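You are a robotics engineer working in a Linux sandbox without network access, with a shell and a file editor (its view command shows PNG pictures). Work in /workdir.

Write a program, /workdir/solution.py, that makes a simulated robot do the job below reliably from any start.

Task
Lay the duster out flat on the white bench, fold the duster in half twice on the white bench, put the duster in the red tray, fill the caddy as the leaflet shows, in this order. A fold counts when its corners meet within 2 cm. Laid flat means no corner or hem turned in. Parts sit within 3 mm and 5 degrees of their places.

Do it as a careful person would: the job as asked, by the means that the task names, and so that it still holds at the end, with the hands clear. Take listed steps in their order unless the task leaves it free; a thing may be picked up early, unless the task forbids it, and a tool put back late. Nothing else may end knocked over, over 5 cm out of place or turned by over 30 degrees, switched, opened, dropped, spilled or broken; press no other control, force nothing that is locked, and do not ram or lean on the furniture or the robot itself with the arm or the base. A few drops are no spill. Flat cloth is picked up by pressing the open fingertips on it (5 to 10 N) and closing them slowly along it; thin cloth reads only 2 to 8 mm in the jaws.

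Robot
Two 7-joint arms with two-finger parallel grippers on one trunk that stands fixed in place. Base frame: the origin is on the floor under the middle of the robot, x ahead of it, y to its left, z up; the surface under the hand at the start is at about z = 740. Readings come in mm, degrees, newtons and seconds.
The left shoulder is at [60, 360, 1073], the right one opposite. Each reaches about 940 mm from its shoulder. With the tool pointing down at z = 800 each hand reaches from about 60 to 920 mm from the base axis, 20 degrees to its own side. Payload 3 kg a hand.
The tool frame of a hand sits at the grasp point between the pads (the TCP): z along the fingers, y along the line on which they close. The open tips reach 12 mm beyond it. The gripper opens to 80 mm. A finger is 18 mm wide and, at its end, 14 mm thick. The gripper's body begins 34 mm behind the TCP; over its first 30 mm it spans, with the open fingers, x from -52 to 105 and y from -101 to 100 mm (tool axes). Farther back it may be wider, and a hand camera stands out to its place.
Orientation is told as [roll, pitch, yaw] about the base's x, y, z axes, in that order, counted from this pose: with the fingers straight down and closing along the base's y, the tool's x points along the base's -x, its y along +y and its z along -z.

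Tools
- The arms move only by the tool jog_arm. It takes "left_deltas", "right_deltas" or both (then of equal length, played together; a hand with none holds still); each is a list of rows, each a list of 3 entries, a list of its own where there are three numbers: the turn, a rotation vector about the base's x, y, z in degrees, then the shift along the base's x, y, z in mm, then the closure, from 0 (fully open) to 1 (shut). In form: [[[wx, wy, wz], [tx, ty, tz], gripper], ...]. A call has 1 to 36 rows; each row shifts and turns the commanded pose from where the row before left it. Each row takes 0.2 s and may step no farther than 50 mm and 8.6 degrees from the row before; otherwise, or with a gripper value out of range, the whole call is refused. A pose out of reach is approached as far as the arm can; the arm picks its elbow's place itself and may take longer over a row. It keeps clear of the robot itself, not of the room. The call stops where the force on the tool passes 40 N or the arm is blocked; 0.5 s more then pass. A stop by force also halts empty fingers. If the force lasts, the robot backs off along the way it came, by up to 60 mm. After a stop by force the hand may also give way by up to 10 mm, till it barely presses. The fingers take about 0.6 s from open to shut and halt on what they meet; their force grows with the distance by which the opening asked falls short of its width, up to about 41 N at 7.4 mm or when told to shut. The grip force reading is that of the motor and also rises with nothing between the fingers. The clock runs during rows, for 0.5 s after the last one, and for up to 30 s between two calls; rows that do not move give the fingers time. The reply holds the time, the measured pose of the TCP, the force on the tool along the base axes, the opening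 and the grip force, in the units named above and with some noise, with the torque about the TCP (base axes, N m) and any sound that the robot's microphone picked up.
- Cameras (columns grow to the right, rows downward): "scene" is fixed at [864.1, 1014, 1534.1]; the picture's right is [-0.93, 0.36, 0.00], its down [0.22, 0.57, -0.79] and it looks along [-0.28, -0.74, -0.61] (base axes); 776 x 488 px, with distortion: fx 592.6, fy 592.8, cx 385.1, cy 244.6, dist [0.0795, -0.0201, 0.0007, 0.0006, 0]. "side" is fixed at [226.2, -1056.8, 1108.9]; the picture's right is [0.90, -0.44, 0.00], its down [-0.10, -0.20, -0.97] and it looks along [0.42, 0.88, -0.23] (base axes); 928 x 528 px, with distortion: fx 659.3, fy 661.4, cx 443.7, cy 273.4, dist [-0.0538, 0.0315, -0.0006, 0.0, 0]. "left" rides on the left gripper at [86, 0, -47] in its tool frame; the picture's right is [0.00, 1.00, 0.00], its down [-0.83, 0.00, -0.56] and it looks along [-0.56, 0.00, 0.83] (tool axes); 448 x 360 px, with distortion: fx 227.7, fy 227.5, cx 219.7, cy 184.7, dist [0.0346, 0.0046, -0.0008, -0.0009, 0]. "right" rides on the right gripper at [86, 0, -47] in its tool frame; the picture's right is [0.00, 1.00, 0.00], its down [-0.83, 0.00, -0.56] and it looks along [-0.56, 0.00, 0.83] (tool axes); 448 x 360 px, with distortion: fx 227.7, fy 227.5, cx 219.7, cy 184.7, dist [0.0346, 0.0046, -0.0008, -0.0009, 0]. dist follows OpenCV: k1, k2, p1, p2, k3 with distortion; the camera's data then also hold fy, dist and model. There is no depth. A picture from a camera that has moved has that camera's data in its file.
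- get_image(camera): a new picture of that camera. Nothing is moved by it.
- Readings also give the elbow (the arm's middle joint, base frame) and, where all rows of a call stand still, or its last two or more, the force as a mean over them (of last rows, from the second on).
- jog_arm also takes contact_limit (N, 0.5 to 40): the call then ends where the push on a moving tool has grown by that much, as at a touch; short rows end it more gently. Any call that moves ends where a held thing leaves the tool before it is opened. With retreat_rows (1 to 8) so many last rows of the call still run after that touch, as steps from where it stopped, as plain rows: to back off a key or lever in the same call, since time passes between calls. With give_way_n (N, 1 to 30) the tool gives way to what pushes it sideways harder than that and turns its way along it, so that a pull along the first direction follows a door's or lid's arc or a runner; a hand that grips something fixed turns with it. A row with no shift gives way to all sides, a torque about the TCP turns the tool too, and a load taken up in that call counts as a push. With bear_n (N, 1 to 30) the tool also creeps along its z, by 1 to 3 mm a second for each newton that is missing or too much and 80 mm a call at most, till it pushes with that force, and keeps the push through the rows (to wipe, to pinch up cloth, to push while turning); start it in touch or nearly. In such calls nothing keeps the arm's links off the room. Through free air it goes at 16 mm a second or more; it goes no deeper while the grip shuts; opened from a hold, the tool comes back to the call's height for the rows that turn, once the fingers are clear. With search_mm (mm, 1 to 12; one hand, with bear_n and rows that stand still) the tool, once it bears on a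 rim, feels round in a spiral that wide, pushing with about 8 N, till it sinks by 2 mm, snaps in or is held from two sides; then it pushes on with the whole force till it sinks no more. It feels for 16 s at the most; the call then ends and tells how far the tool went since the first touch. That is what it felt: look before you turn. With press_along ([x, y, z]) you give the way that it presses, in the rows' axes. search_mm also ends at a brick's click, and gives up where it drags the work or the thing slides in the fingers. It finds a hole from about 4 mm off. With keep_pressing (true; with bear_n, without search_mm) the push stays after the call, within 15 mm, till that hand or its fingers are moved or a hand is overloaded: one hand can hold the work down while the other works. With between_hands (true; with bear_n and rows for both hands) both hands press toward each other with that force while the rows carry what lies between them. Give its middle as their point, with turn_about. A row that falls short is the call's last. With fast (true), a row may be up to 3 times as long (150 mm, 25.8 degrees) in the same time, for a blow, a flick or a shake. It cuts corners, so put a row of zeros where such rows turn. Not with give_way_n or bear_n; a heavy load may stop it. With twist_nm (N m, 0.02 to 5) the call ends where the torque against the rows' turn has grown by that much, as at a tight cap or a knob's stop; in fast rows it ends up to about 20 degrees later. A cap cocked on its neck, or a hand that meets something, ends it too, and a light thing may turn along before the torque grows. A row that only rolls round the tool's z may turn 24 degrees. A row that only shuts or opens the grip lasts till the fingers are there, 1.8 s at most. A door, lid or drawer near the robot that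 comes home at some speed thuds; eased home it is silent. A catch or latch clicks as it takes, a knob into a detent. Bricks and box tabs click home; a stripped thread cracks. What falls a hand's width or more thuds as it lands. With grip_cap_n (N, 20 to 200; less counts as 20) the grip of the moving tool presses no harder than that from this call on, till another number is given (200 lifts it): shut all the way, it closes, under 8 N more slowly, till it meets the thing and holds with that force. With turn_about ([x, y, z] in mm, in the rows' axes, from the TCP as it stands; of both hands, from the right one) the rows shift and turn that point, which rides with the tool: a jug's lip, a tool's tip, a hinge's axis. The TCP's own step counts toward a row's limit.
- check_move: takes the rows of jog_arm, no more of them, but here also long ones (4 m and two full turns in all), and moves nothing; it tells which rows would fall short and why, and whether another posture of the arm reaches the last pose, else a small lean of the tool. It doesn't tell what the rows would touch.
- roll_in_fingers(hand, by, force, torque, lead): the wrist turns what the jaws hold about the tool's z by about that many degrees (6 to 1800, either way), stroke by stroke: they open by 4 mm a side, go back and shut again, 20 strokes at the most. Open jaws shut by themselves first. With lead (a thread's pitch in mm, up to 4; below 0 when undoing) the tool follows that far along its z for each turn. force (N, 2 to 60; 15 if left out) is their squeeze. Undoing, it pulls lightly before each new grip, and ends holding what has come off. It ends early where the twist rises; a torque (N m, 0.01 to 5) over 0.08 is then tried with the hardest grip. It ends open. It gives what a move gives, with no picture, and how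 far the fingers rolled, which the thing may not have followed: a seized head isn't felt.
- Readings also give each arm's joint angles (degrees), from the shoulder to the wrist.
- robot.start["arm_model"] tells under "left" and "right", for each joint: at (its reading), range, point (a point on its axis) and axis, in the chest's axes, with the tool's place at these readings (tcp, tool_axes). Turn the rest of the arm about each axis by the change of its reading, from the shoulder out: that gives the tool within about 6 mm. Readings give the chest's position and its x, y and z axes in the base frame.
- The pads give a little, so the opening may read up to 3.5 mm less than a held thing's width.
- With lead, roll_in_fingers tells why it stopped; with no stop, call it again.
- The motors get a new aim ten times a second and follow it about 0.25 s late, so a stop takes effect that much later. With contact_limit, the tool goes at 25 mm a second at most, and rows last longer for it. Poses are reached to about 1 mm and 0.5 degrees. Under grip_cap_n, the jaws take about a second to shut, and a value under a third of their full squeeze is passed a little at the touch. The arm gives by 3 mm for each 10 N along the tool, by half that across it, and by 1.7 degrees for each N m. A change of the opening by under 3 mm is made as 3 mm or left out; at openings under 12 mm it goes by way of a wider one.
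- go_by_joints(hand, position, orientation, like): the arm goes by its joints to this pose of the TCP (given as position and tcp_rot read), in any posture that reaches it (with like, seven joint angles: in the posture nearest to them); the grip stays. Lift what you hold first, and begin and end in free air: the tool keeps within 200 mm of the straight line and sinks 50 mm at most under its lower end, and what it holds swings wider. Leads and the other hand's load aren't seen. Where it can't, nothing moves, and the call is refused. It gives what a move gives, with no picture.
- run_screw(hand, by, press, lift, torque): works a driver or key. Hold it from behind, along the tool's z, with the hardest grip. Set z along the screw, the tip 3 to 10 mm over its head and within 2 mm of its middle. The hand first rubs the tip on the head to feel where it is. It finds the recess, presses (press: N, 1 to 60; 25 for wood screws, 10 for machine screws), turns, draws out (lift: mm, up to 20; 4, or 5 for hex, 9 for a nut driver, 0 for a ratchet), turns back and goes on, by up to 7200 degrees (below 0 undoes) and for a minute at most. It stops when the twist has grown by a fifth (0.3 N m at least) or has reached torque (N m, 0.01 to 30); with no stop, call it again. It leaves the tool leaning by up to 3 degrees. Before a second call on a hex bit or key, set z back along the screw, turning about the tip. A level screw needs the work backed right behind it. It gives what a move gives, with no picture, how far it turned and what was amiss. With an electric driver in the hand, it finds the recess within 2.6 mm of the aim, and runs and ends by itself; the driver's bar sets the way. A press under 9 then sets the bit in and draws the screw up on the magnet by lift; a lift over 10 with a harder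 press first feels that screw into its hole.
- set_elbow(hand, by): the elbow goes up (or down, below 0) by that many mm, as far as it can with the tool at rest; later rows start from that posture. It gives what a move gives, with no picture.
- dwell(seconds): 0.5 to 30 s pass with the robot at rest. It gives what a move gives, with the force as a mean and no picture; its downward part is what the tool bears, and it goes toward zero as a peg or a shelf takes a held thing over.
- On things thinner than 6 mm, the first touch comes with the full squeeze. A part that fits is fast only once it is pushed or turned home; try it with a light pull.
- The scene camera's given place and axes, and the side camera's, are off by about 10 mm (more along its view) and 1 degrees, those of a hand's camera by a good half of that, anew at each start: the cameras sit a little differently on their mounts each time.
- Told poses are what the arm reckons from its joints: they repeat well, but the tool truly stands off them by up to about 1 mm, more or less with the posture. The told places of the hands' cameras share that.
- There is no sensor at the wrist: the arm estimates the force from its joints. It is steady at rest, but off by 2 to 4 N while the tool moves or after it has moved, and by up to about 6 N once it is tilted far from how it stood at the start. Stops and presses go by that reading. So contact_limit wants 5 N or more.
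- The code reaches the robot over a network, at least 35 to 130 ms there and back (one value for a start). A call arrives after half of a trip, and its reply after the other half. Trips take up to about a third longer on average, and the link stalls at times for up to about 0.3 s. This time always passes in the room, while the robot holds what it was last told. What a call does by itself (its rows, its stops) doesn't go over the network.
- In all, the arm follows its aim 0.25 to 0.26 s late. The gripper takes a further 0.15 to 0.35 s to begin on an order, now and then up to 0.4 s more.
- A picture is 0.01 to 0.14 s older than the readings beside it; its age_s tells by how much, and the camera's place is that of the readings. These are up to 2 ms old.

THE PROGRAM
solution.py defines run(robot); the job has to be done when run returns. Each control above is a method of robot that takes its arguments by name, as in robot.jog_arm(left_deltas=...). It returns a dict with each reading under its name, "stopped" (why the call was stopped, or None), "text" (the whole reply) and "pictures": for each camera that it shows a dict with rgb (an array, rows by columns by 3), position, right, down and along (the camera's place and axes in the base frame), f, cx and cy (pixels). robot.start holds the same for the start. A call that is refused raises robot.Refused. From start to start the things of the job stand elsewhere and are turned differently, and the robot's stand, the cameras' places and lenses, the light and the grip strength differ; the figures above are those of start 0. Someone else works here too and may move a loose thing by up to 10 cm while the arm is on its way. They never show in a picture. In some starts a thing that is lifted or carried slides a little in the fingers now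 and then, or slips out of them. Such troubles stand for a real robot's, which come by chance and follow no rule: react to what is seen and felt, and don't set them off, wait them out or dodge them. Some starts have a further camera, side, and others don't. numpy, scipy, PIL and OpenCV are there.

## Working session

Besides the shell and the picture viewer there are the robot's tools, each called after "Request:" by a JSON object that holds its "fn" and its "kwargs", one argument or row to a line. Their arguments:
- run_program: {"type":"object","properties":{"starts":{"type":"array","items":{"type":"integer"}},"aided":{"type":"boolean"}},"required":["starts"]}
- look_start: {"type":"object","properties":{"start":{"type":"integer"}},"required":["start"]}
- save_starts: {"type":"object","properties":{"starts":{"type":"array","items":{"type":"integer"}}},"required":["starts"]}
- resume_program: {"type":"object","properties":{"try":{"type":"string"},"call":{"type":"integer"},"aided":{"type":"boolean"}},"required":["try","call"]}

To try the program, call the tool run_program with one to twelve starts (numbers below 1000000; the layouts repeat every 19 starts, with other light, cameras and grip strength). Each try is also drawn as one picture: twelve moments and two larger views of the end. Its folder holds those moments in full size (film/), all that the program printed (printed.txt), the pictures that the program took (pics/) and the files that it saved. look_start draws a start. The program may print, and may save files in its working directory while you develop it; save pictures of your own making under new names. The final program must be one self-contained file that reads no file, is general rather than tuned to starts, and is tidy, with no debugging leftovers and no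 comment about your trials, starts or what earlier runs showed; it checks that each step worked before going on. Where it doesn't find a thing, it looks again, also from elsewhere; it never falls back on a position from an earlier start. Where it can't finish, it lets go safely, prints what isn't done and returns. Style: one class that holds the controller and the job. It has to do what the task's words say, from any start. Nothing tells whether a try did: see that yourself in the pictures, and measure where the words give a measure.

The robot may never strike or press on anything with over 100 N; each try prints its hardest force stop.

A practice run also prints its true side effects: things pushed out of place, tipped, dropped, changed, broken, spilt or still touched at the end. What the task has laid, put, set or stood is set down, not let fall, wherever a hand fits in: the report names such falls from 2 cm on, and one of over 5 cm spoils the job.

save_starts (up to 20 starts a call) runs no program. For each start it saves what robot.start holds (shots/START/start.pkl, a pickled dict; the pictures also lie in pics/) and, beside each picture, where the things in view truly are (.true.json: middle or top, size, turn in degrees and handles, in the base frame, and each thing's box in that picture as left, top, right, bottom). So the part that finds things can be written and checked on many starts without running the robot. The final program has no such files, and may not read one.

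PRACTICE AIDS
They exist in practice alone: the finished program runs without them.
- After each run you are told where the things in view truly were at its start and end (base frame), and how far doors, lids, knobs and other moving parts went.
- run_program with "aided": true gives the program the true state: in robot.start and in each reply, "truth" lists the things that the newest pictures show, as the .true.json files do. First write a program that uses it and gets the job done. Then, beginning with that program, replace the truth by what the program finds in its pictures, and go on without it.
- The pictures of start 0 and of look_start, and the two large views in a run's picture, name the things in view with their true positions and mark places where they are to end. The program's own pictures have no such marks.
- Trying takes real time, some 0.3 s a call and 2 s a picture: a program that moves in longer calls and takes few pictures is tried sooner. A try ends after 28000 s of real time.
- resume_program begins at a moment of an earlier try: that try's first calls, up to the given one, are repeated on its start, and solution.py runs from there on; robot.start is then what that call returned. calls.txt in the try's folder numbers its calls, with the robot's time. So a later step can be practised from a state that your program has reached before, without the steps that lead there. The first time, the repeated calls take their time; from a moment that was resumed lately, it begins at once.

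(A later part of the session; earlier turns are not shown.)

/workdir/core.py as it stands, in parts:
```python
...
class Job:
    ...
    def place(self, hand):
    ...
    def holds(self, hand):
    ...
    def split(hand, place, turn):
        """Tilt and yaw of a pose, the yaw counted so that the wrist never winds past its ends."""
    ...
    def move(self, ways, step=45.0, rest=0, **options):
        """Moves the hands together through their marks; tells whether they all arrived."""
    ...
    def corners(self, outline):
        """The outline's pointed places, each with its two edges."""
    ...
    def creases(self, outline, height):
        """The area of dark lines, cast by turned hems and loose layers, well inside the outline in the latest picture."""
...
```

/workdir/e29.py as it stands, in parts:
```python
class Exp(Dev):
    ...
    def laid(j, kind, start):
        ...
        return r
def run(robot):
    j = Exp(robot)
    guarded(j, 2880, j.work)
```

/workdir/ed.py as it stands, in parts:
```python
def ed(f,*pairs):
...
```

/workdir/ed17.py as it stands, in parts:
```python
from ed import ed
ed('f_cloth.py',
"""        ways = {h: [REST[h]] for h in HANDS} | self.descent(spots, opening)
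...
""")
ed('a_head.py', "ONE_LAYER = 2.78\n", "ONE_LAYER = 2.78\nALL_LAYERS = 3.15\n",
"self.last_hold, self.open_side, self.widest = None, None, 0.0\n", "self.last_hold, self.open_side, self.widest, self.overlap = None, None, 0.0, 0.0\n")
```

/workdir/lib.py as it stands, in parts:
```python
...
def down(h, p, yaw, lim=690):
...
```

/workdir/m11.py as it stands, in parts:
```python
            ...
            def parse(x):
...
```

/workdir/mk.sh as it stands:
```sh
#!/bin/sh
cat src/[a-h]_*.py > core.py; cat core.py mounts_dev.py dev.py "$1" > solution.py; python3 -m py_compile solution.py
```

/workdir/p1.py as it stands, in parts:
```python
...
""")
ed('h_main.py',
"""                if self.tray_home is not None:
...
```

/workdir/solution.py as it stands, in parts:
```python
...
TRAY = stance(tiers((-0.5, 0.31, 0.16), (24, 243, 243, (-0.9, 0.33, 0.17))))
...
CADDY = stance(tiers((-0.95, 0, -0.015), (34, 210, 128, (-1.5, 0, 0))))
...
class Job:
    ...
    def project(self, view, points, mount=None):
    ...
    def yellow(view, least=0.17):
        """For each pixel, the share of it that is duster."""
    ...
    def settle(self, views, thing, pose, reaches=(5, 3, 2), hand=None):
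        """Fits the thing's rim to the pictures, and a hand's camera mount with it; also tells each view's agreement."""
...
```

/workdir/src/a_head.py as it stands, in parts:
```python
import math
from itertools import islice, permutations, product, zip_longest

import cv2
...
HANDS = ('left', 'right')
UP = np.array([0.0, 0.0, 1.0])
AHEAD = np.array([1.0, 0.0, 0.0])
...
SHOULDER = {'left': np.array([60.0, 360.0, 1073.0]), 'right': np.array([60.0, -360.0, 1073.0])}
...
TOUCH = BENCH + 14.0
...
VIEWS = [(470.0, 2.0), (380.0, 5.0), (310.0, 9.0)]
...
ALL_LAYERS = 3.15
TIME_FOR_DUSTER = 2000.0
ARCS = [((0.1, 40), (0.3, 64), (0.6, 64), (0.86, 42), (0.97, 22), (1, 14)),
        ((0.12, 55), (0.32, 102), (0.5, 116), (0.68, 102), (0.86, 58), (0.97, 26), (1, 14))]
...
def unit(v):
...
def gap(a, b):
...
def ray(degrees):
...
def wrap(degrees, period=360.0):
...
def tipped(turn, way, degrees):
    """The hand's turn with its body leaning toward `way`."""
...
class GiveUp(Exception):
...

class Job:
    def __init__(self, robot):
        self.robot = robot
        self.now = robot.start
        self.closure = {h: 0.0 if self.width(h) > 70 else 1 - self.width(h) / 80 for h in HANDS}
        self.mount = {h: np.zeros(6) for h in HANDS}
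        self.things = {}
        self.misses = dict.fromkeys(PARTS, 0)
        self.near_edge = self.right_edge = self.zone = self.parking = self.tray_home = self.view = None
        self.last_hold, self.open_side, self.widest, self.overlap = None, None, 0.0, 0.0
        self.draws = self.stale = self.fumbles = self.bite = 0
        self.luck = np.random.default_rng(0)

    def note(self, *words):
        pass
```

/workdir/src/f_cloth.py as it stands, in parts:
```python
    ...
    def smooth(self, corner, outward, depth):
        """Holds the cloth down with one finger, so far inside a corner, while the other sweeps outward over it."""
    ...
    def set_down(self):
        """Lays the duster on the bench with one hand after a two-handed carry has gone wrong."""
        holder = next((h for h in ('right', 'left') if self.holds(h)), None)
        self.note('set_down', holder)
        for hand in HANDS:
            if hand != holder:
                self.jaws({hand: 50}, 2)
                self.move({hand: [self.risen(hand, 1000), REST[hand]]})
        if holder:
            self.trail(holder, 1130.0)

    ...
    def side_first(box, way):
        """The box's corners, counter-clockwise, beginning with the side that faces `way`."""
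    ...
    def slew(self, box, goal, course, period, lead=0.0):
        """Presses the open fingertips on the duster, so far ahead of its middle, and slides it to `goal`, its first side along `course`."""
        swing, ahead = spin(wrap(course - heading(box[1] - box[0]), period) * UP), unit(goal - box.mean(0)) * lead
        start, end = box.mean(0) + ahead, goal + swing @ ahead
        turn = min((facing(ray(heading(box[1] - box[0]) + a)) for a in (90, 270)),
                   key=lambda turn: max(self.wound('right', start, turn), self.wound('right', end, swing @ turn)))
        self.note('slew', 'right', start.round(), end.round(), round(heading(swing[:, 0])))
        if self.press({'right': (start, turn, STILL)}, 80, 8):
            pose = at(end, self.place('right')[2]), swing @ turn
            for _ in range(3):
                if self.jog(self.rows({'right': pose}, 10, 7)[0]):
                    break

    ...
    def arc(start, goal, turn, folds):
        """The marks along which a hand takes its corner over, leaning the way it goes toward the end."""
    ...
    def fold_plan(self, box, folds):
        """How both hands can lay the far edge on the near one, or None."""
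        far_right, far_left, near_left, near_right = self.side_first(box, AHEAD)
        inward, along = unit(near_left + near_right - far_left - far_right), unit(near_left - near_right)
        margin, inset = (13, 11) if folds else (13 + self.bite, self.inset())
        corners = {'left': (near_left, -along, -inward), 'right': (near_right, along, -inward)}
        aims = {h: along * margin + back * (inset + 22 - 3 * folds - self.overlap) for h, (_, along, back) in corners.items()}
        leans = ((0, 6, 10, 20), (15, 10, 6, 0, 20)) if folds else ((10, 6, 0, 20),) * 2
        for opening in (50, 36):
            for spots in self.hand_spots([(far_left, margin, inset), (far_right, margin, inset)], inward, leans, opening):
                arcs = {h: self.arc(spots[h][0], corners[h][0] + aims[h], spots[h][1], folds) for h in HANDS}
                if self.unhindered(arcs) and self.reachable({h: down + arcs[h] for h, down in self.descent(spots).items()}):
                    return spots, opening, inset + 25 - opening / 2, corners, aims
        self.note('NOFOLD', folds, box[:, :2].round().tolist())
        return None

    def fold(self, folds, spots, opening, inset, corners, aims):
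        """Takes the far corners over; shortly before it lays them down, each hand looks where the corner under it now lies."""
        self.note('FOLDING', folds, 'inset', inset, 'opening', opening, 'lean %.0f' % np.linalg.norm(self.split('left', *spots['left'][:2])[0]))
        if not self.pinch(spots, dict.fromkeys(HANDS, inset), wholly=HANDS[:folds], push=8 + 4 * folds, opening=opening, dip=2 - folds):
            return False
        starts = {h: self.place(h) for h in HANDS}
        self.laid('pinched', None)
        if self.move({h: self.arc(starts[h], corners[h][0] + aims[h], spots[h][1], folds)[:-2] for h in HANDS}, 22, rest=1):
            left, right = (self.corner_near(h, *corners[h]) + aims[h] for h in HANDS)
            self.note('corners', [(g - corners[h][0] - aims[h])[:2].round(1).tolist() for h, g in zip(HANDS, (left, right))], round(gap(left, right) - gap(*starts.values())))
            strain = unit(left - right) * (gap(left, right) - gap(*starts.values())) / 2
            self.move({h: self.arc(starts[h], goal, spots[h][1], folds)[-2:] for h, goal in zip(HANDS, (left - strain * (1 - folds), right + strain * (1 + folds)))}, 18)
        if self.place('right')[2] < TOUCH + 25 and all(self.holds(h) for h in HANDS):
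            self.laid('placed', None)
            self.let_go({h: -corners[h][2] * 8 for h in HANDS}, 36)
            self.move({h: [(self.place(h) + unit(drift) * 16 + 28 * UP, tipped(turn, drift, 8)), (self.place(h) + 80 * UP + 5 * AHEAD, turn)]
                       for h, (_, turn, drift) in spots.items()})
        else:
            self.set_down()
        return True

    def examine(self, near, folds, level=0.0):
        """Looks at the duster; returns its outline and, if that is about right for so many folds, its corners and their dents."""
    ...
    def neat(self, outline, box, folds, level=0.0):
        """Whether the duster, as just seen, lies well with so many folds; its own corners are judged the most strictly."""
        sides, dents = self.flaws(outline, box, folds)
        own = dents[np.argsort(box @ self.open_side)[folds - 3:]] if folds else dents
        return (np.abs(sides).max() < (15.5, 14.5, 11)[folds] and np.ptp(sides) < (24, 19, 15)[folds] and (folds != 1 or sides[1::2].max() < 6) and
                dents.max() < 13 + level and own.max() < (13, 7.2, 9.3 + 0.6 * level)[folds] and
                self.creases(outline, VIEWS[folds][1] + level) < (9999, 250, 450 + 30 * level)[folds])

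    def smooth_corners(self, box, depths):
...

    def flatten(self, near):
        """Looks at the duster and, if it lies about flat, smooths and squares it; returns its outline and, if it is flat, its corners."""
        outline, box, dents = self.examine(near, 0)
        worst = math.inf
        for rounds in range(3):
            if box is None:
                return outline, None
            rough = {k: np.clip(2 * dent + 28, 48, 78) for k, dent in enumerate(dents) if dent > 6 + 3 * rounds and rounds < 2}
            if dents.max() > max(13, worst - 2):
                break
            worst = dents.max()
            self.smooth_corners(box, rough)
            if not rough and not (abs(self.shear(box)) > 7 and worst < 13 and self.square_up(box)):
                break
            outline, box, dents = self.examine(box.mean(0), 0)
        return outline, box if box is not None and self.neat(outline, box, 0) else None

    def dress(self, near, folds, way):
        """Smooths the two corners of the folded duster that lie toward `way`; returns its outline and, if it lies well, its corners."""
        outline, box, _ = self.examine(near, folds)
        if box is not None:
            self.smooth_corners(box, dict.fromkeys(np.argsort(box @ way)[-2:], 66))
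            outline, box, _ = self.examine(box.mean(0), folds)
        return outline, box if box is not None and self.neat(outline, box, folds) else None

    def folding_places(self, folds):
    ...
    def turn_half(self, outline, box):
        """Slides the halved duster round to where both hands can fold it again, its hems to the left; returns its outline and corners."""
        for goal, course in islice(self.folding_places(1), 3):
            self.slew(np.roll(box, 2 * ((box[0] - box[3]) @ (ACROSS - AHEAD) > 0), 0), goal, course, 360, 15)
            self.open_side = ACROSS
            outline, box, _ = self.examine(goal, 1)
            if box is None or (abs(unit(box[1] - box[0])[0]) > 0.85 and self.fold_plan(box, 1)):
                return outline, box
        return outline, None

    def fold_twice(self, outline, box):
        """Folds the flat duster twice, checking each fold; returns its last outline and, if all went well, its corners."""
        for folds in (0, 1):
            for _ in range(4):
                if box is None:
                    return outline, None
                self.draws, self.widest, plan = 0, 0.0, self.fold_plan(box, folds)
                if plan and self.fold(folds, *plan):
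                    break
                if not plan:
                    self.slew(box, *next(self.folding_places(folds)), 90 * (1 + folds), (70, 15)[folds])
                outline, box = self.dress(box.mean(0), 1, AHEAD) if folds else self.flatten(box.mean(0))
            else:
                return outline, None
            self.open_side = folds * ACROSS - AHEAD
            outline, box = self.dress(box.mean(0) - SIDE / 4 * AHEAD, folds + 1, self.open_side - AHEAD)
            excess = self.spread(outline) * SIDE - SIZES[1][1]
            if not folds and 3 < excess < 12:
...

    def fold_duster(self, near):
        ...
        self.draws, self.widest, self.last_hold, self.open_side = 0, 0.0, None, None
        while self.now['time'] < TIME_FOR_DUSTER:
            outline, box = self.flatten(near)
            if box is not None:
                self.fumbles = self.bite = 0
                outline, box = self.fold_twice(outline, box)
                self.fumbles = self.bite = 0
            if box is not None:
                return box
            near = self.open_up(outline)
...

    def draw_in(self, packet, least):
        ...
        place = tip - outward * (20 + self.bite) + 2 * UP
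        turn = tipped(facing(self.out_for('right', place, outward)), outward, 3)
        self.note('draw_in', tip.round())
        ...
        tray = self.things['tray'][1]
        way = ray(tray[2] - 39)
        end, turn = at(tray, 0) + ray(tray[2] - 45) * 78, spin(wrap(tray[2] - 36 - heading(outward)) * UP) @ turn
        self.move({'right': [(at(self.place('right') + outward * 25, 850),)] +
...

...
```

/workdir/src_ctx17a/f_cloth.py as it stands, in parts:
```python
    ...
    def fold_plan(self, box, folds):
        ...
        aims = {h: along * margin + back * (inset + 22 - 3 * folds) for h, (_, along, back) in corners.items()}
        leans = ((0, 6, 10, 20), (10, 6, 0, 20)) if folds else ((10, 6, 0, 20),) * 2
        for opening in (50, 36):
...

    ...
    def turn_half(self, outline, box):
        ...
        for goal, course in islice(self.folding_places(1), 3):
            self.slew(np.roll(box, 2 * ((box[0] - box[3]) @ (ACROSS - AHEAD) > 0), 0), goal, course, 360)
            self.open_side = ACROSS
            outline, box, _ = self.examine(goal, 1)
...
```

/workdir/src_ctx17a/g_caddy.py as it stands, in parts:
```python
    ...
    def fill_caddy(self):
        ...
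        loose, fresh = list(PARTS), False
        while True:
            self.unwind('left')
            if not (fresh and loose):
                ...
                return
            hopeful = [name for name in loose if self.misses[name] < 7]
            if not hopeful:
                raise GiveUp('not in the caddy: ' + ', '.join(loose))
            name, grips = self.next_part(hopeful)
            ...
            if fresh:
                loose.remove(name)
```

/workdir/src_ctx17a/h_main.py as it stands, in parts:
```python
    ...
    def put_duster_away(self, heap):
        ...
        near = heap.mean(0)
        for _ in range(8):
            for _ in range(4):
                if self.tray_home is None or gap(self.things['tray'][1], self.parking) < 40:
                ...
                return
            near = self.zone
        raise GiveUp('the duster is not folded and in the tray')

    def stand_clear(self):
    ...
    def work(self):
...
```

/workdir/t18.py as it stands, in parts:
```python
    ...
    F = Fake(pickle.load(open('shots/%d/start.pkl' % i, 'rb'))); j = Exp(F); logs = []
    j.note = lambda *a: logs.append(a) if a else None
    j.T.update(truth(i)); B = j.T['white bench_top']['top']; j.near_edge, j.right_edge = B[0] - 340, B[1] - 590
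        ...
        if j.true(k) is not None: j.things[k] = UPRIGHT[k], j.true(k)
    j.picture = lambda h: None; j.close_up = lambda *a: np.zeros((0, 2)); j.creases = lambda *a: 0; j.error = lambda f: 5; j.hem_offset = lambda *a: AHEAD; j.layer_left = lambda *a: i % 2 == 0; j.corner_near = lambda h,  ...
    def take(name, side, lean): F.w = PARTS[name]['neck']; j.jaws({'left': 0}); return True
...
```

```bash
cd /workdir && cp -r src src_ctx17b && cat > ed18.py <<'E'
from ed import ed
ed('f_cloth.py',
"""            self.move({h: [(self.place(h) + unit(drift) * 16 + 28 * UP, tipped(turn, drift, 8)), (self.place(h) + 80 * UP + 5 * AHEAD, turn)]
                       for h, (_, turn, drift) in spots.items()})
""",
"""            self.move({h: [(self.place(h) + 30 * UP,), (self.place(h) + 80 * UP + 30 * AHEAD, turns[h])] for h in HANDS})
""",
"""        starts = {h: self.place(h) for h in HANDS}
        self.laid('pinched', None)
        if self.move({h: self.arc(starts[h], corners[h][0] + aims[h], spots[h][1], folds)[:-2] for h in HANDS}, 22, rest=1):
""",
"""        starts, turns = {h: self.place(h) for h in HANDS}, {h: spots[h][1] for h in HANDS}
        self.laid('pinched', None)

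        def swing(goals, first, last, step, rest=0):
            for begin in (first, last - 1):
                if self.move({h: self.arc(starts[h], goal, turns[h], folds)[begin:last] for h, goal in zip(HANDS, goals)}, step, rest):
                    return True
                if 'other arm' not in self.now['text'] or not all(self.holds(h) for h in HANDS):
                    break
                turns.update({h: tipped(turns[h], -corners[h][1], 8) for h in HANDS})
            return False

        count = len(ARCS[folds])
        if swing([corners[h][0] + aims[h] for h in HANDS], 0, count - 2, 22, 1):
""",
"""            self.move({h: self.arc(starts[h], goal, spots[h][1], folds)[-2:] for h, goal in zip(HANDS, (left - strain * (1 - folds), right + strain * (1 + folds)))}, 18)
        if self.place('right')[2] < TOUCH + 25 and""",
"""            swing((left - strain * (1 - folds), right + strain * (1 + folds)), count - 2, count, 18)
        if self.place('right')[2] < TOUCH + 31 and""",
"""((0, 6, 10, 20), (15, 10, 6, 0, 20)) if folds""",
"""((0, 6, 10, 20), (10, 6, 0, 20)) if folds""",
"""goal, course, 360, 15)
""",
"""goal, course, 360)
""",
"""90 * (1 + folds), (70, 15)[folds])
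""",
"""90 * (1 + folds), 70 * (1 - folds))
""",
"""        self.note('slew', 'right',""",
"""        if gap(start, SHOULDER['right']) < 390:
            turn = tipped(turn, turn[:, 0] * np.sign(turn[:, 0] @ (start - SHOULDER['right'])), 10)
        self.note('slew', 'right',""",
"""outward)), outward, 3)""", """outward)), outward, 1.5)""",
"""ray(tray[2] - 39)""", """ray(tray[2] - 41)""",
"""wrap(tray[2] - 36 - heading""", """wrap(tray[2] - 38 - heading""",
"""        \"\"\"Whether the duster, as just seen, lies well with so many folds; its own corners are judged the most strictly.\"\"\"
""",
"""        \"\"\"Whether the duster, as just seen, lies well with so many folds; the packet's limits ease once much time has gone by.\"\"\"
""",
"""        return (np.abs(sides).max() < (15.5, 14.5, 11)[folds] and np.ptp(sides) < (24, 19, 15)[folds] and (folds != 1 or sides[1::2].max() < 6) and
                dents.max() < 13 + level and own.max() < (13, 7.2, 9.3 + 0.6 * level)[folds] and
                self.creases(outline, VIEWS[folds][1] + level) < (9999, 250, 450 + 30 * level)[folds])
""",
"""        faults = [np.abs(sides).max(), sides[1::2].max(), np.ptp(sides), dents.max(), own.max(), self.creases(outline, VIEWS[folds][1] + level)]
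        ease = EASE * (folds == 2 and self.now['time'] > EASE_AFTER)
        return bool(np.all(faults < LIMITS[folds + (level > 0)] + ease))
""",
"""        outline, box, _ = self.examine(near, folds)
        if box is not None:
            self.smooth_corners(box, dict.fromkeys(np.argsort(box @ way)[-2:], 66))
""",
"""        outline, box, _ = self.examine(near, folds)
        if box is not None:
            if folds == 1 and way @ self.open_side > 0 and self.creases(outline, VIEWS[1][1]) > 800:
                self.smooth_hem(box)
            self.smooth_corners(box, dict.fromkeys(np.argsort(box @ way)[-2:], 66))
""",
"""    def flatten(self, near):
""",
"""    def smooth_hem(self, box):
        \"\"\"Sweeps the upper hem of the halved duster, which has fallen back on it, out again.\"\"\"
        a, b = self.side_first(box, self.open_side)[:2]
        for share in (0.5, 0.16, 0.84):
            self.smooth(a + (b - a) * share, np.cross(unit(b - a), UP), 82)

    def flatten(self, near):
""",
"""        while self.now['time'] < TIME_FOR_DUSTER:
""",
"""        while time.monotonic() - self.began < TIME_FOR_DUSTER:
""",
"""                self.fumbles = self.bite = 0
            if box is not None:
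                return box
""",
"""                self.fumbles = self.bite = 0
                if box is not None:
                    return box
                print('A fold is not neat; the duster is opened again.')
""")
ed('a_head.py', "import math\n", "import math\nimport time\n",
"TIME_FOR_DUSTER = 2000.0\n",
"""# Flat, halved, folded twice, in the tray: how far any side, a short side, the sides among themselves, any corner
# and the duster's own corners may be off (mm), and the area of creases that may show (square mm).
LIMITS = np.array([(12.5, 12.5, 22, 13, 13, np.inf), (14.5, 6, 19, 13, 7.2, 250), (11, 11, 15, 13, 9.3, 300), (11, 11, 18, 17, 8.7, 105)])
EASE = np.array([0, 0, 0, 0, 2.5, 250])
EASE_AFTER = 2800.0
TIME_FOR_DUSTER = 5900.0
TIME_FOR_JOB = 7500.0
""",
"        self.now = robot.start\n", "        self.now = robot.start\n        self.began = time.monotonic()\n")
ed('h_main.py', """        for _ in range(8):
            for _ in range(4):""", """        while True:
            for _ in range(4):""",
"""            near = self.zone
        raise GiveUp('the duster is not folded and in the tray')
""", """            print('The duster does not lie neatly in the tray; it is folded anew.')
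            near = self.zone
""")
ed('g_caddy.py', """            if not hopeful:
""", """            if not hopeful or time.monotonic() - self.began > TIME_FOR_JOB:
""",
"self.misses[name] < 7]", "self.misses[name] < 7]")
E
python3 ed18.py && cat > final.py <<'E'
import ast,re,glob
src=''.join(open(f).read() for f in sorted(glob.glob('src/[a-h]_*.py')))
L=src.split('\n'); drop=set()
for n in ast.walk(ast.parse(src)):
    if isinstance(n,ast.Expr) and isinstance(n.value,ast.Call) and isinstance(n.value.func,ast.Attribute) and n.value.func.attr in('note','laid'): drop|=set(range(n.lineno-1,n.end_lineno))
    if isinstance(n,ast.FunctionDef) and n.name=='note': drop|=set(range(n.lineno-1,n.end_lineno))
s='\n'.join(l for i,l in enumerate(L) if i not in drop)
head,body=s.split('class Job:')
body=re.sub(r'\n{3,}','\n\n',body).rstrip('\n')
s=head+'class Job:'+body+'\n\n\ndef run(robot):\n    Job(robot).work()\n'
exec(open('final_ed.py').read())
open('final_solution.py','w').write(s)
import builtins
t=ast.parse(s); top=set(dir(builtins))
for n in t.body:
    for m in ast.walk(n) if not isinstance(n,(ast.FunctionDef,ast.ClassDef)) else ():
        if isinstance(m,ast.Name) and isinstance(m.ctx,ast.Store): top.add(m.id)
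        if isinstance(m,ast.alias): top.add((m.asname or m.name).split('.')[0])
    if isinstance(n,(ast.FunctionDef,ast.ClassDef)): top.add(n.name)
fs=[n for n in t.body if isinstance(n,ast.FunctionDef)]+[m for n in t.body if isinstance(n,ast.ClassDef) for m in n.body if isinstance(m,ast.FunctionDef)]
for f in fs:
    st={m.id for m in ast.walk(f) if isinstance(m,ast.Name) and isinstance(m.ctx,ast.Store)}|{m.arg for m in ast.walk(f) if isinstance(m,ast.arg)}|{m.name for m in ast.walk(f) if isinstance(m,(ast.FunctionDef,ast.ExceptHandler)) and m is not f}
    ld={m.id for m in ast.walk(f) if isinstance(m,ast.Name) and isinstance(m.ctx,ast.Load)}
    if ld-st-top: print('UNDEFINED',f.name,ld-st-top)
    if st-ld-{'_','self',None}: print('unused',f.name,st-ld-{'_','self'})
    if len(re.findall(r'\b'+f.name+r'\b',s))<2: print('uncalled',f.name)
names={f.name for f in fs}|{m.attr for m in ast.walk(t) if isinstance(m,ast.Attribute) and isinstance(m.ctx,ast.Store)}
print('bad attrs',{m.attr for m in ast.walk(t) if isinstance(m,ast.Attribute) and isinstance(m.value,ast.Name) and m.value.id=='self'}-names)
print('unused top',[k for k in top-set(dir(builtins)) if len(re.findall(r'\b'+k+r'\b',s))<2]); print(len(s.split('\n')),'lines; longest',max(map(len,s.split('\n'))))
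E
echo "" > final_ed.py; python3 final.py; ./mk.sh e29.py && python3 t18.py 2>&1 | cut -c1-200 | head -8
```

```text
uncalled __init__
unused fit_caddy {'agreement'}
unused survey {'agreement'}
unused take {'agreement'}
bad attrs set()
unused top []
1675 lines; longest 166
0 [ 520. -210.    0.] True [] ['square_up', ('FOLDING', 0, 5.199999999999999, 50, 'lean 10'), ('FOLDING', 1, 11.0, 50, 'lean 0'), ('DO', 'hem', 77, [([354.0, -44.0], 13, 7), ([354.0, -376.0], 13, 7)])
1 [ 543. -228.    0.] True [] ['square_up', ('FOLDING', 0, 5.199999999999999, 50, 'lean 6'), ('FOLDING', 1, 11.0, 50, 'lean 0'), ('DO', 'hem', 77, [([377.0, -61.0], 13, 7), ([377.0, -394.0], 13, 7)])]
2 [ 520. -266.    0.] True [] ['square_up', ('FOLDING', 0, 5.199999999999999, 50, 'lean 10'), ('FOLDING', 1, 11.0, 50, 'lean 0'), 'DO'] 660 112
3 [ 543. -260.    0.] True [('loupe', [428.0, 60.0])] ['square_up', ('FOLDING', 0, 5.199999999999999, 50, 'lean 10'), ('FOLDING', 1, 11.0, 50, 'lean 6'), 'DO'] 618 100
4 [ 520. -210.    0.] True [] ['square_up', ('FOLDING', 0, 5.199999999999999, 50, 'lean 10'), ('FOLDING', 1, 11.0, 50, 'lean 0'), 'DO'] 650 112
5 [ 593. -174.    0.] True [('loupe', [688.0, 446.0])] ['square_up', ('FOLDING', 0, 5.199999999999999, 50, 'lean 6'), ('FOLDING', 1, 11.0, 50, 'lean 6'), 'DO'] 623 100
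6 [ 543. -220.    0.] True [] ['square_up', ('FOLDING', 0, 5.199999999999999, 50, 'lean 10'), ('FOLDING', 1, 11.0, 50, 'lean 0'), 'DO'] 655 112
7 [ 520. -241.    0.] True [] ['square_up', ('FOLDING', 0, 5.199999999999999, 50, 'lean 10'), ('FOLDING', 1, 11.0, 50, 'lean 0'), 'DO'] 588 94
```

```bash
cd /workdir && sed -i 's/time\.monotonic()/time.time()/; s/TIME_FOR_DUSTER = 5900.0/TIME_FOR_DUSTER = 6100.0/' src/*.py && cat > final_ed.py <<'E'
for a,b in [("pose, agreement = self.settle(views, CADDY, pose, (12, 6, 3, 2), hand)","pose = self.settle(views, CADDY, pose, (12, 6, 3, 2), hand)[0]"),
 ("tray, agreement = self.settle(right, TRAY, tray, (12, 6, 3, 2), 'right')","tray = self.settle(right, TRAY, tray, (12, 6, 3, 2), 'right')[0]"),
 ("fine, agreement = self.settle(views, part, pose if gap(rough, pose) < 5 else rough, (8, 5, 3))","fine = self.settle(views, part, pose if gap(rough, pose) < 5 else rough, (8, 5, 3))[0]"),
 ("""        arrived = all(np.linalg.norm(self.place(h) - goal[h][0]) < 9 and
                      Rotation.from_matrix(self.turn(h) @ goal[h][1].T).magnitude() < 0.06 for h in rows)
        return arrived
""","""        return all(np.linalg.norm(self.place(h) - goal[h][0]) < 9 and
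                   Rotation.from_matrix(self.turn(h) @ goal[h][1].T).magnitude() < 0.06 for h in rows)
"""),
 ("""        share = np.mean(cv2.remap(self.yellow(view, 0.075), self.project(view, points).astype(np.float32), None, cv2.INTER_LINEAR) > 0.5)
        return share > 0.2
""","""        return np.mean(cv2.remap(self.yellow(view, 0.075), self.project(view, points).astype(np.float32), None, cv2.INTER_LINEAR) > 0.5) > 0.2
"""),
 ("import math\n",'"""Lays the duster flat, folds it twice, puts it in the red tray and fills the caddy as the leaflet shows."""\nimport math\n'),
 ("class Job:\n",'class Job:\n    """The controller for both arms and their cameras, and the job itself."""\n\n')]:
    assert s.count(a)==1,a
    s=s.replace(a,b)
E
python3 final.py && cat final_solution.py mounts_dev.py dev.py e29.py > solution.py && sed -e 's/j.creases = lambda \*a: 0/cr = [0, 900]; j.creases = lambda *a: cr.pop(0) if cr else 0/' -e "s/j.note = lambda \*a: logs.append(a) if a else None/j.note = lambda *a: None; sm = j.smooth; j.smooth = lambda *a: (logs.append(('DO', a[0].round(), a[1].round(1), a[2])), sm(*a))/" t18.py > t19.py && python3 t19.py 2>&1 | cut -c1-700 | head -5; python3 t19.py 2>&1 | grep -c True; grep -n "note\|probe\|laid(\|truth\|print(" final_solution.py; sed -n '/def fold(self/,/def examine/p' final_solution.py
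```

```text
uncalled __init__
bad attrs set()
unused top []
1676 lines; longest 166
0 [ 520. -210.    0.] True [] [('DO', array([ 354., -210.,    0.]), array([-1.,  0.,  0.]), 82), ('DO', array([354., -97.,   0.]), array([-1.,  0.,  0.]), 82), ('DO', array([ 354., -323.,    0.]), array([-1.,  0.,  0.]), 82), ('DO', array([ 354., -376.,    0.]), array([-1., -1.,  0.]), 66), ('DO', array([354., -44.,   0.]), array([-1.,  1.,  0.]), 66), ('DO', array([ 354., -210.,    0.]), array([-1., -1.,  0.]), 66), ('DO', array([354., -44.,   0.]), array([-1.,  1.,  0.]), 66)] 767 133
1 [ 543. -228.    0.] True [] [('DO', array([ 377., -228.,    0.]), array([-1.,  0.,  0.]), 82), ('DO', array([ 377., -115.,    0.]), array([-1.,  0.,  0.]), 82), ('DO', array([ 377., -341.,    0.]), array([-1.,  0.,  0.]), 82), ('DO', array([ 377., -394.,    0.]), array([-1., -1.,  0.]), 66), ('DO', array([377., -61.,   0.]), array([-1.,  1.,  0.]), 66), ('DO', array([ 377., -228.,    0.]), array([-1., -1.,  0.]), 66), ('DO', array([377., -62.,   0.]), array([-1.,  1.,  0.]), 66)] 702 115
2 [ 520. -266.    0.] True [] ['DO', 'DO', 'DO', 'DO', 'DO', 'DO', 'DO'] 778 133
3 [ 543. -260.    0.] True [] ['DO', 'DO', 'DO', 'DO', 'DO', 'DO', 'DO'] 736 121
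4 [ 520. -210.    0.] True [] ['DO', 'DO', 'DO', 'DO', 'DO', 'DO', 'DO'] 767 133
19
486:        probes = (spots[:, None] + normals[:, None] * offsets[:, None]).astype(np.float32)
487:        colours = cv2.remap(view['soft'], probes[..., 0], probes[..., 1], cv2.INTER_LINEAR)
1354:                print('A fold is not neat; the duster is opened again.')
1644:            print('The duster does not lie neatly in the tray; it is folded anew.')
1668:            print('The job is done.')
1670:            print('Not done: %s (%s).' % ('; '.join(steps), reason))
    def fold(self, folds, spots, opening, inset, corners, aims):
        """Takes the far corners over; shortly before it lays them down, each hand looks where the corner under it now lies."""
        if not self.pinch(spots, dict.fromkeys(HANDS, inset), wholly=HANDS[:folds], push=8 + 4 * folds, opening=opening, dip=2 - folds):
            return False
        starts, turns = {h: self.place(h) for h in HANDS}, {h: spots[h][1] for h in HANDS}

        def swing(goals, first, last, step, rest=0):
            for begin in (first, last - 1):
                if self.move({h: self.arc(starts[h], goal, turns[h], folds)[begin:last] for h, goal in zip(HANDS, goals)}, step, rest):
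                    return True
                if 'other arm' not in self.now['text'] or not all(self.holds(h) for h in HANDS):
                    break
                turns.update({h: tipped(turns[h], -corners[h][1], 8) for h in HANDS})
            return False

        count = len(ARCS[folds])
        if swing([corners[h][0] + aims[h] for h in HANDS], 0, count - 2, 22, 1):
            left, right = (self.corner_near(h, *corners[h]) + aims[h] for h in HANDS)
            strain = unit(left - right) * (gap(left, right) - gap(*starts.values())) / 2
            swing((left - strain * (1 - folds), right + strain * (1 + folds)), count - 2, count, 18)
        if self.place('right')[2] < TOUCH + 31 and all(self.holds(h) for h in HANDS):
            self.let_go({h: -corners[h][2] * 8 for h in HANDS}, 36)
            self.move({h: [(self.place(h) + 30 * UP,), (self.place(h) + 80 * UP + 30 * AHEAD, turns[h])] for h in HANDS})
        else:
            self.set_down()
        return True

    def examine(self, near, folds, level=0.0):
```

```bash
cd /workdir && python3 - <<'E'
from ed import ed
ed('f_cloth.py',"""        self.note('set_down', holder)
""","""        print('The duster slipped or the arms fell short; it is set down.')
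""")
ed('g_caddy.py',"""                loose.remove(name)
""","""                loose.remove(name)
            else:
                print('The %s is not seated yet; looking again.' % (name or 'next part'))
""")
E
python3 final.py && cp final_solution.py solution.py && python3 -m py_compile solution.py && cp solution.py final_053.py && tail -32 solution.py
```

```text
uncalled __init__
bad attrs set()
unused top []
1679 lines; longest 166
            print('The duster does not lie neatly in the tray; it is folded anew.')
            near = self.zone

    def stand_clear(self):
        """Sets down whatever a hand still holds and takes both hands up and away."""
        for hand in HANDS:
            if self.holds(hand):
                self.move({hand: (at(self.place(hand), TOUCH + 10),)}, 5, contact_limit=6)
                self.jaws({hand: min(80, self.width(hand) + 30)})
            self.move({hand: self.risen(hand, 980)})
        self.move({h: REST[h] + (0.0,) for h in HANDS})

    def work(self):
        steps = ['lay the duster flat, fold it twice and put it in the tray', 'fill the caddy']
        try:
            heap = self.survey()
            try:
                self.put_duster_away(heap)
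                steps.pop(0)
            finally:
                if self.tray_home is not None:
                    self.stand_clear()
                    self.slide_tray(self.tray_home)
            self.fill_caddy()
            print('The job is done.')
        except (GiveUp, self.robot.Refused) as reason:
            print('Not done: %s (%s).' % ('; '.join(steps), reason))
        self.stand_clear()


def run(robot):
    Job(robot).work()
```

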